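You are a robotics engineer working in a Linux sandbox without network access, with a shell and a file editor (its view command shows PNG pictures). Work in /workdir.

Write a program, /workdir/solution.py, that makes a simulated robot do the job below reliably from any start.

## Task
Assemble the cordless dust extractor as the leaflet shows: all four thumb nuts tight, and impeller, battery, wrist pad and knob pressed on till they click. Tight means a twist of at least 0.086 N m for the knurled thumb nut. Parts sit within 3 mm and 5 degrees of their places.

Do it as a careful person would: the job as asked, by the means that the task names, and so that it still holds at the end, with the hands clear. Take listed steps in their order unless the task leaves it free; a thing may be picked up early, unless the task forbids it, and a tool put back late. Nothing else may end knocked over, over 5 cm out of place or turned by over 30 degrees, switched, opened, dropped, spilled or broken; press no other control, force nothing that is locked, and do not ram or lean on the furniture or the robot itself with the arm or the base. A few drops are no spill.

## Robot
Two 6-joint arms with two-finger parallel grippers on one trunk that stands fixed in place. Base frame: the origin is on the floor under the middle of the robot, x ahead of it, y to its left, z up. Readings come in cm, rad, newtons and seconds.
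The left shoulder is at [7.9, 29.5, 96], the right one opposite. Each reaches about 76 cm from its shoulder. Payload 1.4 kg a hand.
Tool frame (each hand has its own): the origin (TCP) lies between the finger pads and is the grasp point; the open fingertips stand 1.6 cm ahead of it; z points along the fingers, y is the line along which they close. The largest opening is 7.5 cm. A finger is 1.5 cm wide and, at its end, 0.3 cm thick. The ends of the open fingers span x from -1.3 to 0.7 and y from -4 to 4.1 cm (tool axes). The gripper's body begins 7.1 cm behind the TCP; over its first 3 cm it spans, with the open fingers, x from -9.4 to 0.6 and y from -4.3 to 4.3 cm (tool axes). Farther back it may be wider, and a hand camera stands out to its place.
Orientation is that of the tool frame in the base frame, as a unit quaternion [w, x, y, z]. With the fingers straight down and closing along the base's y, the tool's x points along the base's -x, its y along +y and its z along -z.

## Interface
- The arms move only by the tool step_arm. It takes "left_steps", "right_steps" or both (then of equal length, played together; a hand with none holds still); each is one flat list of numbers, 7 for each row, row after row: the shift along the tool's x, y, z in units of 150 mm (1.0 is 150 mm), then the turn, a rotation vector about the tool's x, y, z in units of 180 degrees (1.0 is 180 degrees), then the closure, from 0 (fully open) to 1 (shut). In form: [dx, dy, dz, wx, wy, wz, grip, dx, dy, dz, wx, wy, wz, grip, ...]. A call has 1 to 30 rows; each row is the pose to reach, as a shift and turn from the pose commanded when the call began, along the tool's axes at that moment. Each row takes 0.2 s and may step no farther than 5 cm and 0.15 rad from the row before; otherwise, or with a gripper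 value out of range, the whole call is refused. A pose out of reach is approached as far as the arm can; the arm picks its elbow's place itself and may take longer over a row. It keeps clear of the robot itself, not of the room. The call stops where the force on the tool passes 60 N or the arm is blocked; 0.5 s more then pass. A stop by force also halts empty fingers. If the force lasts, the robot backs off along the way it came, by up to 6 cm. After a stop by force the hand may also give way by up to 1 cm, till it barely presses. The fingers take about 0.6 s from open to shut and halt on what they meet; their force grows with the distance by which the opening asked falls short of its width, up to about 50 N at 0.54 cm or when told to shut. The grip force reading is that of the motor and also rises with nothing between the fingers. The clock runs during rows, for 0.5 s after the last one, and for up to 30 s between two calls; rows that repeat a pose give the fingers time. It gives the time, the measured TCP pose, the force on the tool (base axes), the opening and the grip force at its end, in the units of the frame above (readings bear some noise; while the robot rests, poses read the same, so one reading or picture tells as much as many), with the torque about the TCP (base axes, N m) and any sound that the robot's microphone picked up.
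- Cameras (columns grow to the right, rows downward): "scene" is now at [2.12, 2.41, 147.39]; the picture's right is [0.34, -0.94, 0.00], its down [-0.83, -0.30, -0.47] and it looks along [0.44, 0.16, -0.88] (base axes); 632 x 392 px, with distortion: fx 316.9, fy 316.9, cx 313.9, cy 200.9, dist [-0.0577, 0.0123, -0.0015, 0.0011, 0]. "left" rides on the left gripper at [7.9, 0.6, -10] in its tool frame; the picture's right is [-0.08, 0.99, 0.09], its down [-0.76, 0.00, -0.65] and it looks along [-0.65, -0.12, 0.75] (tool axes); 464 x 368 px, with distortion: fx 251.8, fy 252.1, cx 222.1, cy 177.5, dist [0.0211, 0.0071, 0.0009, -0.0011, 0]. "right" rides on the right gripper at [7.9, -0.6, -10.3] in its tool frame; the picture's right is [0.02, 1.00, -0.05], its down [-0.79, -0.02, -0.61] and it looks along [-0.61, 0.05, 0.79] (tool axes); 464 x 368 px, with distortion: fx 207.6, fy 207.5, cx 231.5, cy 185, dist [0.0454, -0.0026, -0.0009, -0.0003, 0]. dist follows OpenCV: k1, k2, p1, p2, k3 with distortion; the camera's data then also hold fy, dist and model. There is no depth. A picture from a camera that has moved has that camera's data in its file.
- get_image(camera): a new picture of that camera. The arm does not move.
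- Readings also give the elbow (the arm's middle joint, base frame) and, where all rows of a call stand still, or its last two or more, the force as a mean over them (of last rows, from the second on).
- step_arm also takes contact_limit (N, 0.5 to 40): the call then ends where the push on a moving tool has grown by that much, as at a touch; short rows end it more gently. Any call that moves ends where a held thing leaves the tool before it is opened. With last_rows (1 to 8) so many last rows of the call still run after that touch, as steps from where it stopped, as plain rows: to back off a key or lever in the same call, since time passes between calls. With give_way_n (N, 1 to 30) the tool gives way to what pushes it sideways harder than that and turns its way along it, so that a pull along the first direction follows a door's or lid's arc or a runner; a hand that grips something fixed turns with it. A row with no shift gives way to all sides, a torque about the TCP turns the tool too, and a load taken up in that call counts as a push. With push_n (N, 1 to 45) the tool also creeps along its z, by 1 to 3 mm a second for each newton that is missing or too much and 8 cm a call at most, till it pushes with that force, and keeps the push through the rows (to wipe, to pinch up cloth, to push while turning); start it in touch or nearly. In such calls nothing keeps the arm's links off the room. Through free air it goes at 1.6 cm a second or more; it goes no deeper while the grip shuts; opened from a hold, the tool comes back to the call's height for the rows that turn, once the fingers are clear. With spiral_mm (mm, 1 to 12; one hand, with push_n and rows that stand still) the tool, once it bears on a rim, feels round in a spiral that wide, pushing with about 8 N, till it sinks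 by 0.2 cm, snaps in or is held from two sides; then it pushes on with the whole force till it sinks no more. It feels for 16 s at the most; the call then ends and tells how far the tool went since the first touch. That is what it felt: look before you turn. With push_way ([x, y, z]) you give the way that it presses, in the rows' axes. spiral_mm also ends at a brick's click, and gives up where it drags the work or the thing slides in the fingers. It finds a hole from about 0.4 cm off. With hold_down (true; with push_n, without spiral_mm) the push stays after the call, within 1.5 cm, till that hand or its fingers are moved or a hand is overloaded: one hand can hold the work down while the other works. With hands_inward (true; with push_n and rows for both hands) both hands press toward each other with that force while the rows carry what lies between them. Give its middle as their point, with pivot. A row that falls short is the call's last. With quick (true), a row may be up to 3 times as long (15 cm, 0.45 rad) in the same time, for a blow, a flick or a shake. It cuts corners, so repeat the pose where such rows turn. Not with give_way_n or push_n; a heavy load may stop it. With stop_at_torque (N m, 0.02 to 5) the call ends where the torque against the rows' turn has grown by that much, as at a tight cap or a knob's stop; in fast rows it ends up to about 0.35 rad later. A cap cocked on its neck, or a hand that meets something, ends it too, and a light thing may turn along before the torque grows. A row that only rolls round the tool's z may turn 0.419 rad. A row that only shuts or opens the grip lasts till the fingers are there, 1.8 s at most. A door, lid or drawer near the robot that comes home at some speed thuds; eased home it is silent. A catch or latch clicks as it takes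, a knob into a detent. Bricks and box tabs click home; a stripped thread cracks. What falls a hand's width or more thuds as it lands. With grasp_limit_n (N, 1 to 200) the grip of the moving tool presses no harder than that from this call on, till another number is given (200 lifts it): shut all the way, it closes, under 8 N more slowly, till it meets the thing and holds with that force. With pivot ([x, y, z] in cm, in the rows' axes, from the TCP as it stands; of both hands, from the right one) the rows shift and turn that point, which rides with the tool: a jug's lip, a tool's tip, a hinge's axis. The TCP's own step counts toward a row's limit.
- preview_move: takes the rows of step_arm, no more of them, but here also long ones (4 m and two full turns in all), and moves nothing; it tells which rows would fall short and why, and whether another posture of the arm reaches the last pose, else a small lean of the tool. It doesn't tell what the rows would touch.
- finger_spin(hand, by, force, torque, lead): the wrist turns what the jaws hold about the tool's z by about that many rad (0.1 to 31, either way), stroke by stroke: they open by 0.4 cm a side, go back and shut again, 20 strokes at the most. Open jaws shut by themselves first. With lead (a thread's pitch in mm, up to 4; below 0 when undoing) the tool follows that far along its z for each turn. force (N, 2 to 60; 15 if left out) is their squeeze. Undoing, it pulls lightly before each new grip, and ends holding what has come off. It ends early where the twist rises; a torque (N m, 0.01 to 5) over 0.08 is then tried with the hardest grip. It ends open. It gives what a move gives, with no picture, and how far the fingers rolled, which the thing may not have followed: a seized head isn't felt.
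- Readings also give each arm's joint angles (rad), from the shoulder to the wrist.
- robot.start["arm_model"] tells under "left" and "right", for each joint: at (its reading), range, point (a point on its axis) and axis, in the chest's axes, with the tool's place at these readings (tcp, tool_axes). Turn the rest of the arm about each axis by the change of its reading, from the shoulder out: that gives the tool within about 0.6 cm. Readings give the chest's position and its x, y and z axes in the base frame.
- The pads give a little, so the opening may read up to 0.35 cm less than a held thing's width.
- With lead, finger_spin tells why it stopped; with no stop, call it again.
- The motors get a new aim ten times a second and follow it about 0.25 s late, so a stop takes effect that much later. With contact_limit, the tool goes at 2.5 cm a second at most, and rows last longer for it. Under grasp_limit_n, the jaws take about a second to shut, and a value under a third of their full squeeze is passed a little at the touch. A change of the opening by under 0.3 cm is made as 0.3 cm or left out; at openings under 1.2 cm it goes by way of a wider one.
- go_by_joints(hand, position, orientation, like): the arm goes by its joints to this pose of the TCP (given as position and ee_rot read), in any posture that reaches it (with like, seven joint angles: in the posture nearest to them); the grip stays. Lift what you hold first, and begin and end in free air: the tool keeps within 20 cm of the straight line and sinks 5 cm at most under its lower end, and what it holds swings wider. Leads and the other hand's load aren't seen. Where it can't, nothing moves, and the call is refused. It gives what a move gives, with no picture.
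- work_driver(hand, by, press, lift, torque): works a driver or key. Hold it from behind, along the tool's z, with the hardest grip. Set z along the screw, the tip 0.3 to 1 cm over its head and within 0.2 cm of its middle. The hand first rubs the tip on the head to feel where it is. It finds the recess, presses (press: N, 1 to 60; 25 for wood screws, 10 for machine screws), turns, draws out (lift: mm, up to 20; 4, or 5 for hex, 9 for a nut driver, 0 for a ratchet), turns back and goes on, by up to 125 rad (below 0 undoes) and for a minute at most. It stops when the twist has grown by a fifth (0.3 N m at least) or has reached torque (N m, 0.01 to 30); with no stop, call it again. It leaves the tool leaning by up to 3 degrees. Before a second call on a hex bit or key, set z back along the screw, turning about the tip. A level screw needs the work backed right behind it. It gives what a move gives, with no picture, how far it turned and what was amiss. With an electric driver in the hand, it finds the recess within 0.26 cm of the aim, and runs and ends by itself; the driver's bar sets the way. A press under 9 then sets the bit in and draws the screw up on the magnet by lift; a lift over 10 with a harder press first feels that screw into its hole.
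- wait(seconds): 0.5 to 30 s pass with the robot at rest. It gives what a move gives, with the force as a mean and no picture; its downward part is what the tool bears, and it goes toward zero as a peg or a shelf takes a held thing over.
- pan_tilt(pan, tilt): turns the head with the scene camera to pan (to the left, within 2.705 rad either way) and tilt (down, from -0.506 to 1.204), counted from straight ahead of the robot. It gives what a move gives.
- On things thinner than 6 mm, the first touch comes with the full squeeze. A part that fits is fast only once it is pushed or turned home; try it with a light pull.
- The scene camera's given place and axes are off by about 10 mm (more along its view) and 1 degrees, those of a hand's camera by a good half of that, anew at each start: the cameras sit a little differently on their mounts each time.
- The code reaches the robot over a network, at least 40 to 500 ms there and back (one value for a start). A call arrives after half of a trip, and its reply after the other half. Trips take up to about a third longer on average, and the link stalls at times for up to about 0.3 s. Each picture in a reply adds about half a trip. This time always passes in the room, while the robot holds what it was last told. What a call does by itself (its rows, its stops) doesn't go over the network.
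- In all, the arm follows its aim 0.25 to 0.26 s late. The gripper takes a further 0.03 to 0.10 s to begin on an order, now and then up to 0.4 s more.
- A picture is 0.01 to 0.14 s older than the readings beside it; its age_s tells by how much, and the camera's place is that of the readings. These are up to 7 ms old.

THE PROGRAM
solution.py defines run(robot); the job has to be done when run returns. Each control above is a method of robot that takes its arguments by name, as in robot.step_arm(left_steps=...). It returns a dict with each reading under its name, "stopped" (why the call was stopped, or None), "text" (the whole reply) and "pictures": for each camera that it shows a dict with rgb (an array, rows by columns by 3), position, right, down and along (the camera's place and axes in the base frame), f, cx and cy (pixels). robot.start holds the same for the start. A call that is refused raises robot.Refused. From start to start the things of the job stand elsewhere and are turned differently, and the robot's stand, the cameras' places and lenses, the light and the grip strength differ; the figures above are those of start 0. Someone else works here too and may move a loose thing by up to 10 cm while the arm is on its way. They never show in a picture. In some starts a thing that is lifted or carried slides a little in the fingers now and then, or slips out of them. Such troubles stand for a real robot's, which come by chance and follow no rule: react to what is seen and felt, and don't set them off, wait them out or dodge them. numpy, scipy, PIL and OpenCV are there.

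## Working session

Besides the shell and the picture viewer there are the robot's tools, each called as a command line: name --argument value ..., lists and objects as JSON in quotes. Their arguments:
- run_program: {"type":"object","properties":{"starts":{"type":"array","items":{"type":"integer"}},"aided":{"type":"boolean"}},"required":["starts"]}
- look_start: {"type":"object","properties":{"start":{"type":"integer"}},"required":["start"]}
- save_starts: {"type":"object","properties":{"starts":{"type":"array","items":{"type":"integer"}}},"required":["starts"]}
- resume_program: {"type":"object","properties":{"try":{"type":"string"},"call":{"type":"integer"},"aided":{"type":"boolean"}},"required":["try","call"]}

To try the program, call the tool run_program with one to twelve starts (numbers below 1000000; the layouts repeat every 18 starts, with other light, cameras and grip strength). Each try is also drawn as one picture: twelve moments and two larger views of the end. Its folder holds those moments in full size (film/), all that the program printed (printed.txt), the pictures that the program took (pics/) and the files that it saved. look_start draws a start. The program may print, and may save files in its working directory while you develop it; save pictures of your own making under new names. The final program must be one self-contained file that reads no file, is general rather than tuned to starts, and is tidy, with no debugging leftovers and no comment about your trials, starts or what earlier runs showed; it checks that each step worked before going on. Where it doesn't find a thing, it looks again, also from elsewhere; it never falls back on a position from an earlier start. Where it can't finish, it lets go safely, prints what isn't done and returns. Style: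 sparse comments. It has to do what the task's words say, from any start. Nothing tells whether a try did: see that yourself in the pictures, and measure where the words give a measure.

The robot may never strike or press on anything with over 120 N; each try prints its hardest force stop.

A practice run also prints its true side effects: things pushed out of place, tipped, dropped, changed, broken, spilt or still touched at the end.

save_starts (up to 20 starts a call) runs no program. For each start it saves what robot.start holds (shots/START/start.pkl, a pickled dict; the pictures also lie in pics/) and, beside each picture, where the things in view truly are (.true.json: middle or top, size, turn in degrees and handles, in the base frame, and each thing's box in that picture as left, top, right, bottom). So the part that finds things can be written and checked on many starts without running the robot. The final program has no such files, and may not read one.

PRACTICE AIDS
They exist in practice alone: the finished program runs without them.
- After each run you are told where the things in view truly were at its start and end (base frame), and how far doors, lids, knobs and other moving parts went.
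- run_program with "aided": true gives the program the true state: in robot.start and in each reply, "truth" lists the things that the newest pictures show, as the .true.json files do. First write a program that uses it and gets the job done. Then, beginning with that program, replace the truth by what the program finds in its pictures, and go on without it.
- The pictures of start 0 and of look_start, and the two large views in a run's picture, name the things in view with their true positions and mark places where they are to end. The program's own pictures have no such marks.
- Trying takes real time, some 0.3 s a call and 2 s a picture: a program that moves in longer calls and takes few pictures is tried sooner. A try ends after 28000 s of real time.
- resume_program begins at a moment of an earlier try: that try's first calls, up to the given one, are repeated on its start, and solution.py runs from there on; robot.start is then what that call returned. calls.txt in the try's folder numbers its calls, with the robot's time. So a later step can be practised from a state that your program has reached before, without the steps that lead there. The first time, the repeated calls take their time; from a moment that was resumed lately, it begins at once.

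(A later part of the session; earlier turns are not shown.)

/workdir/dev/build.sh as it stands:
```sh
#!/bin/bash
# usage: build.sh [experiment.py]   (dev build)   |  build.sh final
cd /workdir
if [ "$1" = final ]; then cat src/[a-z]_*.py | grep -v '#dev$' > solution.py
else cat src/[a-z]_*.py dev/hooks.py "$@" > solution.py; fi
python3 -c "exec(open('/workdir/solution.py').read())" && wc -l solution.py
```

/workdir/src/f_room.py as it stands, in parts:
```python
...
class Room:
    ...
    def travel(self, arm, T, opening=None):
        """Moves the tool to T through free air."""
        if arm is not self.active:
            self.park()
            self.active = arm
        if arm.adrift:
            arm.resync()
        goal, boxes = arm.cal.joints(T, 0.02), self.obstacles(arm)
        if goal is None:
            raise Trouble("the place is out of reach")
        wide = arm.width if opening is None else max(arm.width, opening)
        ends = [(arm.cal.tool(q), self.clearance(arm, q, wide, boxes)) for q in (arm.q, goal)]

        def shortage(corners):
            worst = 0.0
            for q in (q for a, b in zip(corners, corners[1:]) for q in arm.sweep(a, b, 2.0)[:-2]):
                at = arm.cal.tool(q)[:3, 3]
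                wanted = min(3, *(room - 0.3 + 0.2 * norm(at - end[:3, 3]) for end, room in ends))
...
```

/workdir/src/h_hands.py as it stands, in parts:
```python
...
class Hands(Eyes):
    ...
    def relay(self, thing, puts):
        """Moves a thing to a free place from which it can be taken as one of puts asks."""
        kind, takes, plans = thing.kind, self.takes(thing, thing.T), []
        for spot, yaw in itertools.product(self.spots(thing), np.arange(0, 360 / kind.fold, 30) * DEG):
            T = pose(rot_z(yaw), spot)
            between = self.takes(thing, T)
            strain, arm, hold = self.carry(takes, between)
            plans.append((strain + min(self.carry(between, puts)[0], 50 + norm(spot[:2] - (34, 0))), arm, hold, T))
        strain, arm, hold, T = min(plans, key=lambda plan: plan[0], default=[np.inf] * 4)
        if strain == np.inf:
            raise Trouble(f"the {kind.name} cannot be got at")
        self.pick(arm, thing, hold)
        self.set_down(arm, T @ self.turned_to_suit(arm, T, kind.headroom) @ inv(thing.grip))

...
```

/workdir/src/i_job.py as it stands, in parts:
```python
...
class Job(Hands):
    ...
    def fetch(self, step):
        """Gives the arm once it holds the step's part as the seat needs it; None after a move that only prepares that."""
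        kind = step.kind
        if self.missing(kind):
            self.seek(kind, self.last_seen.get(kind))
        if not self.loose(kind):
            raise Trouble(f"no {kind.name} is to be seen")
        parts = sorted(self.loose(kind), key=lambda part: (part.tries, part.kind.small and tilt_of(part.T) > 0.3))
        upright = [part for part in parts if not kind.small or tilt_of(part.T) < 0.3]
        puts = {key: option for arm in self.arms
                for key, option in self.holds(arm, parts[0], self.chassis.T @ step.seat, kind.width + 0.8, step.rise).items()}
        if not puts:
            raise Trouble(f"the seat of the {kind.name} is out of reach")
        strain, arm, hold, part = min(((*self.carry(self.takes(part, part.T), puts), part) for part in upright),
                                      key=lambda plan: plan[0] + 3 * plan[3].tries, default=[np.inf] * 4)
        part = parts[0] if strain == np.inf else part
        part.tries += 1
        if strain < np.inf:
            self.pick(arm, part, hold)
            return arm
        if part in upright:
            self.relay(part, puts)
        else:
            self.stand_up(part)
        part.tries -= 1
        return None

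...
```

```bash
cd /workdir && cat dev/tools.py && cat src/b_vision.py
```

```text
import glob,pickle,json,sys,os,time
for f in sorted(glob.glob('/workdir/src/[a-y]_*.py')): exec(compile(open(f).read(),f,'exec'))
exec(open('/workdir/dev/sheet.py').read())
np.set_printoptions(suppress=True,linewidth=200,precision=3)
def load(p): return pickle.load(open(p,'rb'))
def draw(view,items=(),fits=(),s=3,box=None,others=(),text='',gamma=1.,flip=True):
    H,W=view.rgb.shape[:2]
    x0,y0,x1,y1=box if box is not None else (0,0,W,H)
    M=np.array([[s,0,-s*x0+(s-1)/2],[0,s,-s*y0+(s-1)/2]],float)
    im=cv2.warpAffine(view.rgb[:,:,::-1],M,(int((x1-x0)*s),int((y1-y0)*s)),flags=cv2.INTER_CUBIC)
    im=(255*(np.clip(im,0,255)/255)**gamma).astype(np.uint8)
    def dot(p,c):
        q=(M@np.r_[p,1])*16
        if abs(q).max()<1e6: cv2.circle(im,(int(q[0]),int(q[1])),14,c,-1,cv2.LINE_AA,4)
    for k,(shape,T) in enumerate(items):
        p,n,_=outline(view,shape,T,others)
        for a in view.project(apply(T,p)): dot(a,[(0,255,255),(255,0,255),(255,255,0)][k%3])
    for f in fits:
        if not hasattr(f,'points'): continue
        for a,m,t in zip(view.project(apply(f.T,f.points)),f.miss,f.trust): dot(a,(0,255,0) if abs(m)<.9 and t>.2 else (0,0,255))
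    if flip: im=im[::-1,::-1].copy()
    cv2.putText(im,text,(3,14),0,.5,(0,0,0),3,cv2.LINE_AA);cv2.putText(im,text,(3,14),0,.5,(0,255,255),1,cv2.LINE_AA)
    return im
def around(view,P,r):
    c=view.project(P).round().astype(int); return (c[0]-r,c[1]-r,c[0]+r,c[1]+r)
def rectify(view,T,z,hx,hy,s=40,grid=True,gamma=1.):
    xs=np.arange(-hx,hx,1/s);ys=-np.arange(-hy,hy,1/s)
    X,Y=np.meshgrid(xs,ys);im=view.sample(view.project(apply(T,np.dstack([X,Y,X*0+z]))))
    im=(255*(np.clip(im[:,:,::-1],0,255)/255)**gamma).astype(np.uint8).copy()
    if grid:
        for x in range(-int(hx),int(hx)+1):
            for y in range(-int(hy),int(hy)+1): cv2.circle(im,(int(round((x+hx)*s)),int(round((hy-y)*s))),2 if x%5==0 and y%5==0 else 1,(0,0,255),-1)
    return im
def tpose(t): return pose(rot_z(t['yaw']*DEG),[*t['centre'][:2],t['foot_top_z'][0]])
def true_things(s):
    seen={}
    for f in glob.glob(f'/workdir/shots/{s}/pics/*.true.json'):
        for t in json.load(open(f))['things']: seen[(t['name'],tuple(t['centre']))]=t
    return list(seen.values())
def true_of(s,name): return [t for t in true_things(s) if name in t['name']]
from scipy.spatial import cKDTree
def tune(make,P,free,obs,prior,iters=4,reaches=(3,2),bias=True,verbose=True):
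    """obs: list of [view,T,others]; make(P)->shape"""
    P=dict(P)
    for it in range(iters):
        S=make(P);Sk=[make({**P,k:P[k]+.02}) for k in free];n=len(free)+1
        H=np.zeros((n,n));g=np.zeros(n);ss=[]
        for o in obs:
            v,T,oth=o[:3];f=Fit(v,S,T,prior,oth,reaches,mean=o[3] if len(o)>3 else None)
            if f.count<10: continue
            o[1]=T=f.T;at=v.project(apply(T,f.points));nn=f.normal;W=apply(T,f.points)
            sl=(((v.project(W+1e-3*np.eye(3)[:,None])-at)*nn).sum(2)/1e-3).T;J=np.c_[sl,np.cross(W-T[:3,3],sl)]
            w=f.trust/(1+(f.miss/(.35*reaches[-1]))**2)**2;D=[]
            for s in Sk:
                p2,n2,_=outline(v,s,T,oth);a2=v.project(apply(T,p2))
                d,i=cKDTree(np.c_[a2,n2*12]).query(np.c_[at,nn*12]);D.append(((a2[i]-at)*nn).sum(1));w=w*(d<3.5)*(abs(D[-1])<.8)*((nn*n2[i]).sum(1)>.999)
            D=np.array([x/.02 for x in D]+[np.ones(len(at))]).T
            A=J.T@(J*w[:,None])+prior*.3;B=J.T@(D*w[:,None]);C=D.T@(D*w[:,None])
            H+=C-B.T@np.linalg.solve(A,B);g+=D.T@(w*f.miss)-B.T@np.linalg.solve(A,J.T@(w*f.miss));ss.append((np.median(abs(f.miss)),f.share))
        H+=np.eye(n)*20;H[-1,-1]+=0 if bias else 1e9
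        d=np.linalg.solve(H+np.diag(np.diag(H))*1e-4,g);d[:-1]=np.clip(d[:-1],-.2,.2)
        for k,x in zip(free,d): P[k]+=x
        if verbose: print(it,np.mean(ss,0),'bias',d[-1].round(3),{k:round(float(P[k]),3) for k in free} if it==iters-1 else np.abs(d[:-1]).max().round(3))
    return P
def calset(run):
    L=load(f'/workdir/runs/{run}/log.pkl');out=[]
    for i in range(len(L)):
        if L[i][0] in('cal','finger'):
            h,qc,r=L[i-1][1];side=1 if h=='left' else -1
            out.append(dict(tag=L[i][0],h=h,side=side,qc=qc,q=read_joints(h,side,r),w=r[h+'_grip_width'],pic=L[i][1]['pictures'][h]))
    return out
def oldcal(s,h):
    a=load('/workdir/dev/cals.pkl')[s,h];c=Calibration(a[0],a[1]);c.x=a[2];c.cov=a[3];return c
exec(open('/workdir/dev/hooks.py').read())
def runlog(run):
    run=glob.glob(f'/workdir/runs/{run}')[0];out=[]
    with open(run+'/log.pk','rb') as f:
        while True:
            try: out.append(pickle.load(f))
            except Exception: return out
def mkview(d):
    v=View({**d['pic'],'rgb':cv2.imdecode(d['pic']['rgb'],1)});v.T=d['T'];v.n=d['n'];v.truth=d['truth'];v.tag=d['tag'];v.hand=d['hand'];v.d=d
    if 'tool' in d: v.q,v.tool,v.width=d['q'],d['tool'],d['width'];v.fingers=(finger_shape(round(v.width,2)),v.tool)
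    return v
def views(run,tag=None,ns=None): return [mkview(d) for d in runlog(run) if d['kind']=='view' and (tag is None or d['tag']==tag) and (ns is None or d['n'] in ns)]
def film(run,ns,out='v/a.png',cols=3,r=None,size=480,gamma=.75,at=(0,0,1.4)):
    L=runlog(run);ims=[]
    for n in ns:
        v=[mkview(d) for d in L if d['kind']=='view' and d['n']==n][0]
        F=[type('F',(),d) for d in L if d['kind']=='fit' and d['n']==n]
        if r and hasattr(v,'tool'): ims.append(draw(v,fits=F,s=size/2/r,box=around(v,apply(v.tool,at),r),text=f'{n} {v.tag}',gamma=gamma))
        else: ims.append(draw(v,fits=F,s=size/v.size[0],text=f'{n} {v.tag}',gamma=gamma,flip=hasattr(v,'tool')))
    sheet(ims,cols,'/workdir/'+out)
class Fake:
    Refused=Exception
    def __init__(s,n=0): s.start=load(f'/workdir/shots/{n}/start.pkl')
def say(*a): print(*[round(float(x),2) if isinstance(x,(float,np.floating)) else x for x in a])
def keep(*a,**k): pass

NAMES={'chassis':CHASSIS,'damper':DAMPER,'thumb nut':NUT,'knob':KNOB,'fan frame':FRAME,'impeller':IMPELLER,'battery':BATTERY,'wrist pad':PAD,'hood':HOOD,'filter':FILTER,'grille':GRILLE}
def surveyed(run,cls=None):
    H=restore(Fake(),cls or Eyes,run+'/cp_cal'); V=[v for v in views(run) if v.tag in ('','cal','survey')]; seen={}
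    for v in V:
        if v.hand!='scene': H.arms[v.hand=='right'].place(v)
        for t in v.truth or []:
            if not any(n==t['name'] and norm(np.subtract(c,t['centre']))<1 for n,c in seen): seen[t['name'],tuple(t['centre'])]=t
    W=H.chassis.T@inv(tpose(truth_of('chassis',list(seen.values()))[0]))
    return H,V,[(k,apply(W,t['centre']),t['tilt'],t) for t in seen.values() for n,k in NAMES.items() if n in t['name']]
def middle_of(k,T): return Thing(k,T).middle
# ---------------------------------------------------------------- shapes and outline fitting

# For each paint: the mix of R, G and B that is higher inside its outline than outside.
PAINTS = {
    "dark": (-.33, -.33, -.33), "light": (.33, .33, .33), "orange": (1, -1.1, 0), "brass": (.65, 0, -1.1),
    "teal": (-1, .7, .3), "blue": (-.6, -.4, 1), "sky": (-.7, 0, 1), "pink": (.8, -1.2, .4), "paper": (.2, -.3, -.6),
    "white": (0, .25, .75), "mirror": (0, 0, 0), "plain": (0, 0, 0),
}
PAINT_NAMES = list(PAINTS)
PAINT_MIX = np.array(list(PAINTS.values()), float)
MIRROR = PAINT_NAMES.index("mirror")


class Solid:
    """A convex piece of a thing. A marking hides nothing; keep picks the edge points to follow."""

    def __init__(self, corners, paint="plain", marking=False, keep=None, step=0.2):
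        corners = np.asarray(corners, float)
        self.paint = PAINT_NAMES.index(paint)
        self.marking = marking
        hull = ConvexHull(corners)
        self.planes = np.unique(hull.equations.round(5), axis=0)
        self.centre = corners.mean(0)
        self.radius = norm(corners - self.centre, axis=1).max()
        edges = []
        for i, (face, neighbours) in enumerate(zip(hull.simplices, hull.neighbors)):
            for k, j in enumerate(neighbours):
                one, other = hull.equations[i, :3], hull.equations[j, :3]
                if j > i and one @ other < 0.9999:
                    a, b = corners[np.delete(face, k)]
                    n = max(1, round(norm(b - a) / step)) if norm(b - a) > 0.03 else 0
                    edges += [(a + (b - a) * (m + 0.5) / n, unit(b - a), one, other) for m in range(n)]
        self.edges = np.array(edges)
        if paint == "plain":
            self.edges = self.edges[:0]
        elif keep is not None:
            self.edges = self.edges[keep(*self.edges[:, 0].T)]

    def moved(self, T):
        other = copy.copy(self)
        other.centre, other.planes = apply(T, self.centre), self.planes @ inv(T)
        other.edges = self.edges @ T[:3, :3].T + np.outer([1, 0, 0, 0], T[:3, 3])
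        return other

    def hit(self, eye, rays):
        """How far along each unit ray from eye this solid begins (inf where it is missed)."""
        reach = np.full(len(rays), np.inf)
        to_centre = self.centre - eye
        near = to_centre @ to_centre - (rays @ to_centre) ** 2 < self.radius ** 2
        if near.any():
            slope = rays[near] @ self.planes[:, :3].T + 1e-12
            t = -(self.planes[:, :3] @ eye + self.planes[:, 3]) / slope
            enter, leave = np.where(slope < 0, t, 0).max(1), np.where(slope > 0, t, np.inf).min(1)
            reach[near] = np.where(enter < leave, enter, np.inf)
        return reach


def ring(radius, z, at=(0, 0), n=32):
    a = np.arange(n) * 2 * np.pi / n
    return np.c_[at[0] + radius * np.cos(a), at[1] + radius * np.sin(a), np.full(n, z)]


def oblong(hx, hy, z, at=(0, 0), corner=0.0):
    a = np.linspace(0, np.pi / 2, 5 if corner else 1)
    quarter = np.c_[hx - corner + corner * np.cos(a), hy - corner + corner * np.sin(a)]
    xy = np.vstack([quarter * s for s in itertools.product((1, -1), repeat=2)]) + at
    return np.c_[xy, np.full(len(xy), z)]


def turned(profile, paint, n=32, **more):
    return Solid(np.vstack([ring(radius, z, n=n) for radius, z in profile]), paint, **more)


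def rounded(profile, paint, **more):
    return Solid(np.vstack([oblong(hx, hy, z, corner=corner) for hx, hy, corner, z in profile]), paint, **more)


def spot(radius, z, paint, at=(0, 0), n=16, **more):
    return drum(radius, z - 0.01, z, paint, at, n, marking=True, **more)


def patch(hx, hy, z, paint, at=(0, 0), corner=0.0, **more):
    return block(hx, hy, z - 0.01, z, paint, at, corner, marking=True, **more)


def drum(radius, z0, z1, paint="plain", at=(0, 0), n=32, **more):
    return Solid(np.vstack([ring(radius, z0, at, n), ring(radius, z1, at, n)]), paint, **more)


def block(hx, hy, z0, z1, paint="plain", at=(0, 0), corner=0.0, **more):
    return Solid(np.vstack([oblong(hx, hy, z0, at, corner), oblong(hx, hy, z1, at, corner)]), paint, **more)


class View:
    """A picture with its lens; T is the pose of the camera in the frame that things are given in."""

    def __init__(self, picture):
        self.rgb = np.asarray(picture["rgb"], np.float32)
        self.focal = np.array([picture["f"], picture.get("fy", picture["f"])])
        self.middle = np.array([picture["cx"], picture["cy"]])
        self.dist = np.asarray(picture.get("dist", np.zeros(5)), float)
        u, _, vt = np.linalg.svd(np.c_[picture["right"], picture["down"], picture["along"]])
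        self.given = pose(u @ vt, picture["position"])
        self.T = self.given
        self.slopes, self.fingers = {}, ([], np.eye(4))
        self.size = np.array(self.rgb.shape[1::-1])

    def project(self, points):
        c = (np.asarray(points, float) - self.T[:3, 3]) @ self.T[:3, :3]
        depth = np.maximum(c[..., 2], 1e-3)
        x, y = np.clip(c[..., 0] / depth, -2, 2), np.clip(c[..., 1] / depth, -2, 2)
        k1, k2, p1, p2, k3 = self.dist
        r2 = np.minimum(x * x + y * y, 2.6)
        k = 1 + r2 * (k1 + r2 * (k2 + r2 * k3))
        bent = np.stack([x * k + 2 * p1 * x * y + p2 * (r2 + 2 * x * x),
                         y * k + p1 * (r2 + 2 * y * y) + 2 * p2 * x * y], -1)
        return bent * self.focal + self.middle

    def rays(self, pixels):
        flat = ((np.asarray(pixels, float) - self.middle) / self.focal).reshape(-1, 1, 2)
        xy = cv2.undistortPoints(flat, np.eye(3), self.dist)[:, 0]
        return unit(np.c_[xy, np.ones(len(xy))]) @ self.T[:3, :3].T

    def on_level(self, pixels, z):
        rays = self.rays(pixels)
        return self.T[:3, 3] + rays * ((z - self.T[2, 3]) / np.minimum(rays[:, 2:], -1e-3))

    def inside(self, pixels, margin=3):
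        return ((pixels > margin) & (pixels < self.size - 1 - margin)).all(-1)

    def sample(self, pixels, image=None):
        grid = np.asarray(pixels, np.float32)
        return cv2.remap(self.rgb if image is None else image, grid, None, cv2.INTER_CUBIC,
                         borderMode=cv2.BORDER_REPLICATE)


def first_hit(eye, rays, bodies):
    """Distance to, and paint of, the nearest solid of bodies (pairs of shape and pose) on each ray."""
    reach, paint = np.full(len(rays), np.inf), np.full(len(rays), -1)
    for shape, T in bodies:
        local_eye, local_rays = (eye - T[:3, 3]) @ T[:3, :3], rays @ T[:3, :3]
        for solid in shape:
            if not solid.marking:
                t = solid.hit(local_eye, local_rays)
                paint[t < reach] = solid.paint
                reach = np.minimum(reach, t)
    return reach, paint


def outline(view, shape, T, others=()):
    """The visible outline of a shape: its own points, their outward pixel normals and their paints."""
    eye = apply(inv(T), view.T[:3, 3])
    rows = []
    for solid in shape:
        p, along, one, other = solid.edges.transpose(1, 0, 2)
        sight = p - eye
        rim = (one * sight).sum(1) * (other * sight).sum(1) < 0
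        out = unit(np.cross(along[rim], sight[rim]))
        out *= np.sign((out * (p[rim] - solid.centre)).sum(1))[:, None]
        rows.append(np.c_[p[rim], along[rim], out, np.tile([solid.paint, solid.marking], (rim.sum(), 1))])
    rows = np.vstack(rows)
    rows = rows[view.inside(view.project(apply(T, rows[:, :3])), 5)]
    p, along, out, paint, marking = rows[:, :3], rows[:, 3:6], rows[:, 6:9], rows[:, 9].astype(int), rows[:, 10] > 0
    depth = norm(p - eye, axis=1)
    pixel = (depth / view.focal[0])[:, None]
    seen = np.ones(len(p), bool)
    glaring = [solid for solid in shape if solid.paint == MIRROR]
    for offset, bodies in ((2.0, [(shape, T), *others]), (0.1, [(shape, T)]), (-2.0, [(glaring, T), *others])):
        reach, behind = first_hit(view.T[:3, 3], unit(p + offset * pixel * out - eye) @ T[:3, :3].T, bodies)
        seen &= reach > depth - 0.1 - 3 * abs(offset) * pixel[:, 0]
        if offset > 0:
            seen &= (behind != paint) | marking
    p, along, out = p[seen], along[seen], out[seen]
    at = view.project(apply(T, p))
    tangent = unit(view.project(apply(T, p + 0.01 * along)) - at)
    normal = tangent[:, ::-1] * [1, -1]
    normal *= np.sign((normal * (view.project(apply(T, p + 0.01 * out)) - at)).sum(1))[:, None]
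    return p, normal, paint[seen]


def edge_strength(view, at, normal, paint, steps):
    """How much each step along each normal looks like the edge of that paint (grey levels a pixel)."""
    line = at[:, None] + normal[:, None] * np.r_[steps[0] - 0.5, steps, steps[-1] + 0.5][:, None]
    side = (normal[:, ::-1] * [0.8, -0.8])[:, None]
    colour = (view.sample(line - side) + view.sample(line) + view.sample(line + side)) / 3
    fall = colour[:, :-2] - colour[:, 2:]
    strength = np.einsum("nsc,nc->ns", fall, PAINT_MIX[paint])
    strength[paint == MIRROR] = norm(fall[paint == MIRROR], axis=2) / 2
    return strength


def find_edges(view, at, normal, paint, reach):
    steps = np.arange(-reach - 1, reach + 1.01, 0.5)
    strength = edge_strength(view, at, normal, paint, steps)
    a, b, c = strength[:, :-2], strength[:, 1:-1], strength[:, 2:]
    merit = np.sqrt(np.maximum(b, 0)) * (b >= a) * (b > c) * np.exp(-0.5 * (steps[1:-1] / reach) ** 2)
    n, k = np.arange(len(at)), merit.argmax(1)
    a, b, c = a[n, k], b[n, k], c[n, k]
    offset = steps[k + 1] + 0.25 * np.clip((a - c) / np.minimum(a - 2 * b + c, -1e-6), -1, 1)
    return offset, np.clip((b - 2) / 8, 0, 1) * (merit[n, k] > 0)


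class Fit:
    """A shape's pose T from its outline in a view. info weighs it; share is the part of the outline found."""

    def __init__(self, view, shape, T, prior, others=(), reaches=(8, 5, 3, 2), mean=None):
        mean = T if mean is None else mean
        self.T, self.info, self.share, self.count, self.eye = T, np.zeros((6, 6)), 0.0, 0, view.T[:3, 3]
        for reach in reaches:
            p, normal, paint = outline(view, shape, T, others)
            if len(p) < 8:
                return
            at = view.project(apply(T, p))
            offset, trust = find_edges(view, at, normal, paint, reach)
            goal = (at * normal).sum(1) + offset
            for width in (1.0, 0.5, 0.3, 0.25):
                world = apply(T, p)
                now = (view.project(world) * normal).sum(1)
                slope = (((view.project(world + 1e-3 * np.eye(3)[:, None]) * normal).sum(2) - now) / 1e-3).T
                J = np.c_[slope, np.cross(world - T[:3, 3], slope)]
                miss = goal - now
                weight = trust / (1 + (miss / (width * reach)) ** 2) ** 2 / (0.3 * reach) ** 2
                info = J.T @ (J * weight[:, None])
                T = nudge(T, np.linalg.solve(info + prior, J.T @ (weight * miss) + prior @ gap(mean, T)))
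        found = (abs(miss) < 0.9) & (trust > 0.2)
        self.T, self.info, self.share, self.count = T, info, found.mean(), found.sum()
        self.points, self.normal, self.miss, self.trust = p, normal, miss, trust  #dev


def slopes(view, paint, blur):
    """Picture of the direction in which a paint fades, as complex numbers of length up to 1."""
    if (paint, blur) not in view.slopes:
        level = cv2.GaussianBlur(view.rgb @ PAINT_MIX[paint].astype(np.float32), (0, 0), blur)
        g = -(cv2.Sobel(level, -1, 1, 0) + 1j * cv2.Sobel(level, -1, 0, 1)) / 8
        view.slopes[paint, blur] = np.pad(g / (abs(g) + 4 / blur), 100)
    return view.slopes[paint, blur]


def match(view, shape, T, others, radius, blur=1.5, peaks=3):
    """Slides the outline over the picture by up to radius pixels; gives the best (score, pose) pairs."""
    p, normal, paint = outline(view, shape, T, others)
    if len(p) < 8:
        return []
    pick = np.linspace(0, len(p) - 1, min(len(p), 140)).astype(int)
    at = view.project(apply(T, p[pick])).round().astype(int) + 100
    r = int(min(radius, 99))
    score = np.zeros((2 * r + 1, 2 * r + 1), np.float32)
    for (u, v), n, k in zip(at, normal[pick], paint[pick]):
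        g = slopes(view, 0 if k == MIRROR else k, blur)[v - r:v + r + 1, u - r:u + r + 1]
        agree = g.real * np.float32(n[0]) + g.imag * np.float32(n[1])
        score += agree * (agree if k == MIRROR else np.maximum(agree, 0))
    score /= len(pick)
    middle = apply(T, p.mean(0))
    pixel, distance = view.project(middle), norm(middle - view.T[:3, 3])
    found = []
    for _ in range(peaks):
        v, u = np.unravel_index(score.argmax(), score.shape)
        moved = view.T[:3, 3] + view.rays(pixel + [u - r, v - r])[0] * distance
        found.append((float(score[v, u]), shift(*(moved - middle)) @ T))
        score[max(v - 4, 0):v + 5, max(u - 4, 0):u + 5] = 0
    return found


def merit(fit):
    return fit.share * fit.count ** 0.3


def search(view, shape, guesses, prior, others=(), radius=30, tries=3, reaches=(7, 4, 3, 2), blur=1.5):
    """The best fit of a shape near any of the guessed poses, or None."""
    found = sorted((m for T in guesses for m in match(view, shape, T, others, radius, blur)), key=lambda m: -m[0])
    fits = [Fit(view, shape, T, prior, others, reaches) for _, T in found[:tries]]
    return max(fits, key=merit, default=None)
```

```bash
cd /workdir && dev/build.sh dev/full.py && (python3 dev/dry.py 0 1 2 3 4 5 6 7 8 > /tmp/dry_a.txt 2>&1 & python3 dev/dry.py 9 10 11 12 13 14 15 16 > /tmp/dry_b.txt 2>&1; wait; cat /tmp/dry_a.txt /tmp/dry_b.txt | sed 's/cannot be got at/NOGET/g; s/the seat of the/SEAT/g; s/is out of reach/OOR/g; s/thumb//g; s/the //g')
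```

```text
1960 solution.py
0 (50 4 y-92) 24s L10|L19|L15|R25|rame L14|ller L15|R25 tL10:2.4|R30 tR35:1.6|L29 tL35:2.4|!!tipped NOGET|tery L5| pad R25|knob -|hood L10|lter R35|ille R29
1 (51 -6 y79) 38s R10|R10|L25|L10|rame L19|ller R20|R10 tR10:2.4|R10 tR10:2.4|R10 tR10:2.4|R19 tR25:2.4|tery L35 >down R24| pad R35|knob -|hood L14|lter R10|ille R10
2 (52 1 y-45) 52s L10|L14|L25|L29|rame L19|ller L20|R19 tR25:2.4|R35 tL35:1.4|R35 tL20:2.4|!!NOGET|tery R19| pad R25|knob -|hood L14|lter !!filter NOGET|ille !!grille NOGET
3 (57 -4 y79) 25s R19|L25|L29|R25|rame L29|ller R19|R19 tR35:2.4|R19 tR29:2.4|R10 tR10:2.4|R29 tR35:1.4|tery !!SEAT battery OOR| pad !!SEAT wrist pad OOR|knob -|hood L25|lter R25|ille R19
4 (34 5 y89) 72s L4|L4|!!daNOGET|!!daNOGET|rame L0|ller L10|R14 tR10:2.4|L0 tL10:2.4|R19 tR10:2.4|R25 tR10:2.4|tery L5| pad R0|knob !!knob NOGET|hood L10|lter R10|ille R10
5 (42 -5 y95) 46s R10|L10|L10|L10|rame L10|ller L10|R10 tR10:2.4|R10 tR10:2.4|R19 tR10:2.4|!!NOGET|tery L0 >down L24| pad R0|knob -|hood L10|lter R10|ille R10
6 (47 10 y80) 30s L10|L10|L10|L10|rame L10|ller L10|L10 tL10:2.4|L10 tL10:2.4|R10 tR10:2.4|L19 tL10:2.4|tery L19| pad R35|knob -|hood L10|lter R35|ille R25
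7 (52 -7 y84) 31s R10|L25|L25|R25|rame L25|ller L25|R10 tR10:2.4|R10 tR10:2.4|R10 tR10:2.4|R29 tR29:2.4|tery !!battery NOGET| pad R35|knob -|hood L19|lter R10|ille R14
8 (38 -15 y94) 40s R10|R10|L15|L10|rame L20|ller R10|R10 tR10:2.4|R10 tR10:2.4|R10 tR10:2.4|!!NOGET|tery R4| pad R25|knob -|hood L10|lter R10|ille R10
9 (40 1 y-94) 33s L10|L10|L10|R14|rame L10|ller L10|R10 tR10:2.4|R4 tR10:2.4|!!tipped NOGET|-|tery L10| pad R4|knob L10|hood L10|lter R5|ille R10
10 (55 3 y-85) 52s L14|L29|L25|L35|rame L25|ller L25|L25 tL20:2.4|L35 tL35:0.4|L29 tL35:1.6|R25 tR35:2.0|tery L30| pad R25|knob -|hood L19|lter R35 >down R24 >down R24 >down R24 >down R24 >down R24 >down R24 >down R24 >down R24 >down R24 >down R24 >down R24 >down R24 >down R24 >down|ille R35
11 (40 -1 y-83) 44s L10|L10|L10|L15|rame L10|ller L10|L10 tL10:2.4|L19 tL20:2.4|R14 tR14:2.4|!!NOGET|tery L14| pad R25|knob -|hood L10|lter R5|ille R10
12 (40 6 y-91) 59s L10|L0|L35|!!daNOGET|rame L10|ller L10|L10 tL10:2.4|R10 tR10:2.4|L10 tL10:2.4|!!NOGET|tery L35| pad R25|knob -|hood L10|lter R15|ille R15
13 (34 13 y-83) 46s L10|L20|L20|!!daNOGET|rame L4|ller L10|L10 tL10:2.4|L10 tL10:2.4|L19 tL10:2.4|!!tipped NOGET|tery !!battery NOGET| pad R25|knob R25|hood L10|lter L4|ille R20
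14 (48 4 y-85) 23s L10|L14|L10|L20|rame L10|ller L10|L10 tL10:2.4|R25 tR35:2.0|R35 tL14:2.4|!!tipped NOGET|tery L10| pad R25|knob -|hood L10|lter R29|ille R25
15 (47 4 y-94) 37s L10|L14|L14|!!daNOGET|rame L10|ller L10|L10 tL10:2.4|R20 tR35:2.2|R30 tL20:2.4|L19 tL10:2.4|tery L5| pad R25|knob -|hood L10|lter R30|ille R25
16 (56 -3 y88) 18s R19|R14|L29|L14|rame L25|ller R20|R19 tR35:2.2|R19 tR25:2.4|R10 tR10:2.4|!!tipped NOGET|tery !!SEAT battery OOR| pad !!SEAT wrist pad OOR|knob -|hood L20|lter R25|ille R25
```

run_program --starts '[1,6,8,11]' --aided true

```text
start 1: the program ran to its end; ended at 452 s after 253 calls; force stops 0; side effects: none; picture: runs/018_start1/film.png
truly, at the start (base frame, cm): extractor chassis middle [51.1, -6.5, 78.6], turned 79.0 degrees; rubber damper middle [30.8, 18.6, 75.3], turned -30.0 degrees; rubber damper middle [42.1, 24.6, 76.2], turned 52.0 degrees; rubber damper middle [35.7, -5.4, 76.2], turned -3.0 degrees; rubber damper middle [37.1, 3.6, 76.2], turned -19.0 degrees; fan frame middle [56.5, 13.5, 76.9], turned -24.0 degrees; extractor hood middle [56.4, 35.1, 79.6], turned -100.0 degrees; pleated filter middle [52.1, -24.4, 76.8], turned 106.0 degrees; top grille middle [52.4, -40.7, 76.7], turned -21.0 degrees; fan impeller middle [45.3, 10.1, 77.2], turned 136.0 degrees; knurled thumb nut middle [33.6, -14.9, 76.3], turned -66.0 degrees; knurled thumb nut middle [40.3, -41.1, 76.3], turned 131.0 degrees; knurled thumb nut middle [42.4, -29.4, 76.3], turned -127.0 degrees; knurled thumb nut middle [35.6, -40.8, 76.3], turned 45.0 degrees; battery pack middle [45.2, 28.5, 76.6], turned -52.0 degrees; wrist pad middle [29.6, -31.6, 77.1], turned -61.0 degrees
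truly, at the end (base frame, cm): extractor chassis middle [51.0, -6.5, 78.6], turned 78.0 degrees; rubber damper middle [45.6, -1.7, 78.1], turned -67.0 degrees; rubber damper middle [52.6, -3.2, 78.1], turned -10.0 degrees; rubber damper middle [51.2, -10.2, 78.1], turned -16.0 degrees; rubber damper middle [44.2, -8.7, 78.1], turned -37.0 degrees; fan frame middle [50.1, -5.1, 79.1], turned 20.0 degrees; extractor hood middle [56.4, 35.1, 79.6], turned -100.0 degrees; pleated filter middle [52.1, -24.4, 76.8], turned 106.0 degrees; top grille middle [52.4, -40.7, 76.7], turned -21.0 degrees; fan impeller middle [45.3, 10.1, 77.2], turned 136.0 degrees; knurled thumb nut middle [33.6, -14.9, 76.3], turned -66.0 degrees; knurled thumb nut middle [40.3, -41.1, 76.3], turned 131.0 degrees; knurled thumb nut middle [42.3, -29.4, 76.3], turned -127.0 degrees; knurled thumb nut middle [35.6, -40.8, 76.3], turned 45.0 degrees; battery pack middle [45.2, 28.5, 76.6], turned -52.0 degrees; wrist pad middle [29.6, -31.6, 77.1], turned -61.0 degrees
failed 4 the fan frame cannot be got at

start 6: the program ran to its end; ended at 4866 s after 2996 calls; force stops 0; side effects: none; picture: runs/018_start6/film.png
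truly, at the start (base frame, cm): extractor chassis middle [47.1, 9.7, 78.7], turned 80.0 degrees; rubber damper middle [31.5, 43.7, 76.2], turned 40.0 degrees; rubber damper middle [24.5, 39.1, 75.3], turned 31.0 degrees; rubber damper middle [33.9, 26.5, 76.2], turned -67.0 degrees; rubber damper middle [32.3, 19.4, 76.2], turned -105.0 degrees; fan frame middle [54.3, 28.2, 76.9], turned -91.0 degrees; extractor hood middle [54.1, 50.4, 79.6], turned 124.0 degrees; pleated filter middle [55.2, -5.7, 76.8], turned 115.0 degrees; top grille middle [56.9, -21.4, 76.7], turned 128.0 degrees; fan impeller middle [42.4, 26.8, 77.3], turned 62.0 degrees; knurled thumb nut middle [32.6, 8.4, 76.3], turned 118.0 degrees; knurled thumb nut middle [34.2, -1.8, 76.3], turned 84.0 degrees; knurled thumb nut middle [41.6, -11.5, 76.3], turned 139.0 degrees; knurled thumb nut middle [31.3, -23.2, 75.4], turned 70.0 degrees; battery pack middle [37.5, 42.3, 76.6], turned -176.0 degrees; wrist pad middle [43.3, -22.1, 77.4], turned 97.0 degrees
truly, at the end (base frame, cm): extractor chassis middle [45.4, 21.5, 78.9], turned 80.0 degrees; rubber damper middle [45.8, 17.8, 78.2], turned -44.0 degrees; fan frame middle [42.8, 21.8, 80.1], turned -100.0 degrees; extractor hood middle [44.4, 37.5, 79.9], turned 80.0 degrees; pleated filter middle [55.4, -5.8, 76.8], turned 115.0 degrees; top grille middle [57.0, -21.6, 76.7], turned 128.0 degrees; fan impeller middle [42.8, 21.8, 80.9], turned 43.0 degrees; knurled thumb nut middle [39.9, 26.0, 82.5], turned 32.0 degrees; knurled thumb nut middle [45.7, 17.7, 82.2], turned 5.0 degrees; knurled thumb nut middle [38.7, 18.9, 82.2], turned 77.0 degrees; knurled thumb nut middle [40.4, 0.5, 76.3], turned 92.0 degrees; battery pack middle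 [51.2, 18.5, 78.2], turned 80.0 degrees; wrist pad middle [44.7, -13.3, 77.4], turned 77.0 degrees; speed knob middle [52.3, 25.0, 78.5], turned -137.0 degrees
failed 6 the place is out of reach
failed 7 the thumb nut is not where it was
failed 8 the thumb nut does not go into its place
failed 9 the thumb nut is not where it was
failed 11 the place is out of reach
failed 13 the hood does not go into its place

start 8: the program ran to its end; ended at 896 s after 465 calls; force stops 0; side effects: none; picture: runs/018_start8/film.png
truly, at the start (base frame, cm): extractor chassis middle [37.8, -15.0, 78.6], turned 94.0 degrees; rubber damper middle [42.1, 20.7, 76.1], turned 150.0 degrees; rubber damper middle [43.7, 14.3, 76.1], turned -5.0 degrees; rubber damper middle [33.0, -2.7, 76.1], turned 123.0 degrees; rubber damper middle [31.7, 6.0, 76.1], turned 138.0 degrees; fan frame middle [53.7, 1.0, 76.9], turned -91.0 degrees; extractor hood middle [56.7, 22.2, 79.7], turned -148.0 degrees; pleated filter middle [47.4, -45.2, 76.7], turned 87.0 degrees; top grille middle [47.4, -30.5, 76.7], turned -74.0 degrees; fan impeller middle [43.2, 1.6, 77.2], turned 112.0 degrees; knurled thumb nut middle [35.1, -27.2, 76.3], turned -92.0 degrees; knurled thumb nut middle [36.7, -51.2, 76.3], turned 44.0 degrees; knurled thumb nut middle [39.2, -41.2, 76.3], turned -34.0 degrees; knurled thumb nut middle [23.4, -46.5, 75.4], turned 29.0 degrees; battery pack middle [28.8, 13.9, 75.7], turned -82.0 degrees; wrist pad middle [24.2, -35.2, 77.0], turned 89.0 degrees
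truly, at the end (base frame, cm): extractor chassis middle [57.1, -17.1, 78.6], turned 97.0 degrees; rubber damper middle [57.6, -13.4, 78.0], turned 148.0 degrees; rubber damper middle [58.6, -20.6, 79.0], turned -44.0 degrees; rubber damper middle [58.4, -20.6, 78.0], turned 91.0 degrees; rubber damper middle [51.4, -21.4, 78.8], turned 95.0 degrees; fan frame middle [54.7, -17.4, 80.7], turned -83.0 degrees; extractor hood middle [56.7, 22.2, 79.7], turned -148.0 degrees; pleated filter middle [47.4, -45.2, 76.7], turned 87.0 degrees; top grille middle [47.7, -29.8, 76.7], turned -75.0 degrees; fan impeller middle [43.2, 1.6, 77.2], turned 112.0 degrees; knurled thumb nut middle [35.1, -27.2, 76.3], turned -92.0 degrees; knurled thumb nut middle [36.7, -51.2, 76.3], turned 44.0 degrees; knurled thumb nut middle [39.2, -41.2, 76.3], turned -34.0 degrees; knurled thumb nut middle [23.4, -46.5, 75.4], turned 29.0 degrees; battery pack middle [28.8, 13.9, 75.7], turned -82.0 degrees; wrist pad middle [24.2, -35.2, 77.0], turned 89.0 degrees
failed 3 the fingers missed the damper
failed 4 stopped in row 2 (right hand): the held thing left the tool; the commanded pose is now the measured one

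start 11: the program ran to its end; ended at 3814 s after 2435 calls; force stops 1, the hardest at 82 N; side effects: extractor filter is still touched; picture: runs/018_start11/film.png
truly, at the start (base frame, cm): extractor chassis middle [40.1, -0.9, 78.8], turned -83.0 degrees; rubber damper middle [32.2, 27.8, 76.3], turned 2.0 degrees; rubber damper middle [27.5, 21.8, 76.3], turned 65.0 degrees; rubber damper middle [35.2, 12.4, 76.3], turned -125.0 degrees; rubber damper middle [34.7, 18.5, 76.3], turned 135.0 degrees; fan frame middle [49.9, 16.3, 77.0], turned -72.0 degrees; extractor hood middle [47.9, 35.6, 80.0], turned -5.0 degrees; pleated filter middle [50.4, -15.6, 76.9], turned 52.0 degrees; top grille middle [47.3, -30.9, 76.8], turned -85.0 degrees; fan impeller middle [26.7, 0.7, 77.4], turned -160.0 degrees; knurled thumb nut middle [36.1, -16.3, 76.4], turned -64.0 degrees; knurled thumb nut middle [26.7, -8.6, 76.4], turned -27.0 degrees; knurled thumb nut middle [37.2, -19.7, 76.4], turned -66.0 degrees; knurled thumb nut middle [24.8, -36.1, 75.5], turned -35.0 degrees; battery pack middle [33.0, 35.4, 76.7], turned -24.0 degrees; wrist pad middle [35.3, -31.7, 77.5], turned 102.0 degrees
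truly, at the end (base frame, cm): extractor chassis middle [41.0, 1.2, 78.8], turned -84.0 degrees; rubber damper middle [40.4, -2.5, 78.2], turned -35.0 degrees; fan frame middle [43.6, 1.5, 79.9], turned -84.0 degrees; extractor hood middle [43.7, 1.5, 81.4], turned -84.0 degrees; pleated filter middle [29.7, 2.3, 79.8], turned 148.0 degrees; top grille middle [47.4, -30.9, 76.8], turned -85.0 degrees; fan impeller middle [43.6, 1.5, 80.7], turned -178.0 degrees; knurled thumb nut middle [46.8, 5.4, 82.2], turned -134.0 degrees; knurled thumb nut middle [39.7, 4.7, 82.2], turned -108.0 degrees; knurled thumb nut middle [46.4, 0.4, 80.8], turned 139.0 degrees; knurled thumb nut middle [47.6, -1.7, 82.2], turned 37.0 degrees; wrist pad middle [34.7, 2.5, 78.9], turned -84.0 degrees; speed knob middle [35.3, -4.0, 78.3], turned -14.0 degrees; extractor lesson board middle [40.8, -0.4, 75.6], turned -89.0 degrees; leaflet middle [68.1, 0.0, 88.1], turned -89.0 degrees
failed 6 the thumb nut does not go into its place
failed 7 the seat of the thumb nut is out of reach
failed 8 the thumb nut is not where it was
failed 9 the tipped thumb nut cannot be got at
failed 10 the battery is not where it was
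failed 12 the tipped knob cannot be got at
failed 14 the filter does not go into its place
crash
```

```bash
cd /workdir; for s in 1 8; do echo == $s; grep -E "STEP|PICK|PECK|CONFIRM|TROUBLE|FAILED|CRASH|SEEK|STAND|SET DOWN|!!" runs/018_start$s/out.txt | cut -c1-200 | head -45; done
```

```text
== 1
  77.6 STEP 0 damper real 146
  77.6 PICK damper right (36.31 -4.88 77.78 | 0.0 -0.0 y-0.1) pitch 10.03
 148.4 PECK [0. 0.] height 2.5 [-0.3 -0.6 25.0 mm | -0.1 0.3 -0.1] TRUE(-1.2 0.5 25.0 mm y-95 t2)
 154.0 CONFIRM 27 damper (0.74, 51, '[-1.7 -1.4 2.3 mm | 0.0 -0.0 -0.0]') TRUE(-0.2 0.7 -0.0 mm y-95 t0)
 161.2 CONFIRM 28 damper (0.84, 54, '[-0.4 -0.2 0.0 mm | -0.0 0.0 -0.0]') TRUE(-0.2 0.7 -0.0 mm y-95 t0)
 161.2 STEP 1 damper real 269
 161.2 PICK damper right (37.67 4.10 77.78 | 0.0 -0.0 y0.1) pitch 10.0
 195.6 PECK [0. 0.] height 2.57 [-0.5 -0.9 25.7 mm | -0.1 0.1 0.3] TRUE(0.4 -0.4 25.0 mm y-115 t2)
 201.1 CONFIRM 38 damper (0.77, 49, '[-0.6 -0.2 -0.0 mm | 0.0 -0.0 0.0]') TRUE(1.2 0.8 -0.0 mm y-116 t0)
 201.1 STEP 2 damper real 350
 201.1 PICK damper left (42.52 25.25 77.78 | -0.0 -0.0 y-0.1) pitch 25.01
 240.4 PECK [0. 0.] height 2.4 [0.1 0.8 24.0 mm | 0.2 0.2 -0.1] TRUE(0.9 -0.5 23.0 mm y-87 t2)
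 246.0 CONFIRM 46 damper (0.72, 43, '[0.9 -0.7 -1.6 mm | 0.0 0.0 -0.0]') TRUE(-0.3 0.3 -0.0 mm y-88 t0)
 246.0 STEP 3 damper real 434
 246.0 PICK damper left (31.28 19.20 76.88 | 0.0 -0.0 y0.2) pitch 10.0
 284.8 PECK [0. 0.] height 2.8 [0.3 0.7 28.0 mm | 0.0 0.1 -0.1] TRUE(0.3 -0.8 27.0 mm y-142 t5)
 290.5 CONFIRM 54 damper (0.75, 48, '[-0.8 0.7 1.7 mm | -0.0 -0.0 -0.0]') TRUE(0.3 -0.8 -0.0 mm y-142 t0)
 290.5 STEP 4 fan frame real 512
 290.5 PICK fan frame left (57.10 14.24 77.84 | -0.3 0.0 y66.2) pitch 20.26
 376.1 PECK [0. 0.] height 2.54 [4.4 -3.5 25.4 mm | -0.8 -1.0 0.1] TRUE(-1.9 -6.0 12.0 mm y-90 t16)
 381.6 CONFIRM 64 fan frame (0.2, 63, '[0.3 6.5 -1.8 mm | 0.9 2.2 -1.1]') TRUE(-3.2 -4.2 -11.0 mm y-82 t33)
 389.0 CONFIRM 65 fan frame (0.31, 70, '[7.0 -8.9 8.0 mm | -5.5 -0.8 -1.9]') TRUE(-3.2 -4.2 -11.0 mm y-82 t33)
 389.0 CONFIRM 66 fan frame (0.26, 78, '[-0.6 5.7 -3.8 mm | 1.2 -0.3 1.0]') TRUE(-3.2 -4.2 -11.0 mm y-82 t33)
 389.0 TROUBLE the fan frame does not sit in its place
 398.9 PICK fan frame right (49.22 -5.35 80.69 | -0.0 -0.0 y78.8) pitch 10.03
 406.2 TROUBLE the fan frame is not where it was
 415.9 SEEK fan frame [49.22 -5.35 78.38]
 415.9 TROUBLE the fan frame cannot be got at
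 415.9 TROUBLE the fan frame cannot be got at
 415.9 FAILED 4 the fan frame cannot be got at
== 8
  86.7 STEP 0 damper real 139
  86.7 PICK damper right (33.58 -1.88 74.02 | 0.0 -0.0 y-0.0) pitch 10.0
 156.6 PECK [0. 0.] height 2.7 [-0.2 0.4 27.0 mm | -0.0 0.2 0.1] TRUE(-0.0 0.2 28.0 mm y-4 t1)
 162.8 CONFIRM 26 damper (0.72, 47, '[-1.5 -0.9 1.9 mm | 0.0 -0.0 -0.0]') TRUE(-0.0 0.2 0.0 mm y-5 t0)
 170.4 CONFIRM 27 damper (0.97, 61, '[-2.9 0.5 3.2 mm | -0.0 -0.0 0.0]') TRUE(-0.0 0.2 0.0 mm y-5 t0)
 170.4 CONFIRM 28 damper (0.88, 56, '[-1.1 -2.7 3.1 mm | 0.0 -0.0 0.0]') TRUE(-0.0 0.2 0.0 mm y-5 t0)
 170.4 TROUBLE the damper does not sit in its place
 180.1 PICK damper right (32.04 6.87 74.02 | -0.0 0.0 y-0.0) pitch 10.0
 200.6 TROUBLE the fingers missed the damper
 211.1 PICK damper right (44.11 15.25 74.02 | -0.0 -0.0 y0.1) pitch 25.03
 261.1 PECK [0. 0.] height 2.62 [-1.2 -0.3 26.2 mm | -0.1 0.5 -0.1] TRUE(-0.0 0.2 26.0 mm y-137 t0)
 267.4 CONFIRM 41 damper (0.77, 17, '[6.4 3.5 4.5 mm | 0.0 0.0 0.0]') TRUE(-0.0 0.2 10.0 mm y-138 t0)
 275.2 CONFIRM 42 damper (0.76, 41, '[0.0 -0.2 0.0 mm | 0.0 0.0 0.0]') TRUE(-0.0 0.2 10.0 mm y-138 t0)
 275.2 STEP 1 damper real 429
 275.2 PICK damper left (42.24 21.57 74.02 | 0.0 -0.0 y0.1) pitch 19.97
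 301.3 TROUBLE the fingers missed the damper
 309.6 PICK damper right (32.24 6.78 73.95 | -0.0 -0.0 y0.8) pitch 10.01
 374.4 PECK [0. 0.] height 2.69 [0.6 0.6 26.9 mm | 0.2 0.1 0.1] TRUE(0.0 0.9 28.0 mm y-6 t2)
 380.6 CONFIRM 56 damper (0.76, 47, '[-0.5 -0.4 -0.3 mm | 0.0 -0.0 0.0]') TRUE(0.0 0.9 0.0 mm y-6 t0)
 380.6 STEP 2 damper real 622
 380.6 PICK damper left (42.31 21.46 73.99 | 0.0 -0.0 y0.3) pitch 14.98
 411.5 PECK [0. 0.] height 2.78 [0.1 1.5 27.8 mm | 0.3 -0.1 -0.1] TRUE(0.7 0.2 28.0 mm y51 t0)
 417.7 CONFIRM 62 damper (0.79, 54, '[-1.5 1.7 2.4 mm | 0.0 -0.0 0.0]') TRUE(-0.3 1.3 0.0 mm y51 t0)
 425.4 CONFIRM 63 damper (1.0, 70, '[-0.1 2.2 3.1 mm | -0.0 -0.0 -0.0]') TRUE(-0.3 1.3 0.0 mm y51 t0)
 425.4 CONFIRM 64 damper (0.98, 63, '[-0.4 0.5 0.6 mm | 0.0 0.0 -0.0]') TRUE(-0.3 1.3 0.0 mm y51 t0)
 425.4 STEP 3 damper real 720
 425.4 PICK damper right (39.80 -17.82 75.95 | -0.0 0.0 y-25.7) pitch 10.04
 452.6 TROUBLE the damper is not where it was
 461.6 SEEK damper [ 40.69 -17.69  74.62]
 487.9 STAND UP 6.69 90.01 59.62 -35.0 330.0 35.0
 487.9 PICK damper left (40.49 4.00 76.43 | -29.0 -49.4 y-120.4) pitch 35.0
 497.2 TROUBLE the damper is not where it was
 506.7 SEEK damper [40.23  3.57 74.62]
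 545.2 STAND UP 5.94 90.0 -75.35 35.0 90.0 -35.0
 545.2 PICK damper left (52.25 4.66 77.24 | 14.5 -55.4 y-75.4) pitch 35.0
 555.0 TROUBLE the damper needs another hold
 565.4 STAND UP 23.91 90.0 -77.25 15.0 330.0 15.0
 565.4 PICK damper left (52.97 5.57 77.24 | 12.6 -55.9 y-77.3) pitch 15.0
 621.1 TROUBLE the fingers missed the damper
 621.1 FAILED 3 the fingers missed the damper
 631.8 STEP 4 fan frame real 937
 631.8 PICK fan frame left (54.46 1.86 74.04 | -0.3 -0.2 y0.0) pitch 20.05
 700.2 PECK [0. 0.] height 1.56 [-1.6 1.1 15.6 mm | 0.3 0.4 -0.0] TRUE(-0.1 1.1 14.0 mm y180 t0)
 705.8 CONFIRM 101 fan frame (0.4, 120, '[4.2 -4.3 5.1 mm | -1.1 -2.0 0.3]') TRUE(-0.1 1.1 3.0 mm y180 t4)
 720.4 CONFIRM 102 fan frame (0.6, 125, '[3.6 -2.3 4.5 mm | -1.8 -5.4 1.3]') TRUE(-0.1 1.1 3.0 mm y180 t4)
```

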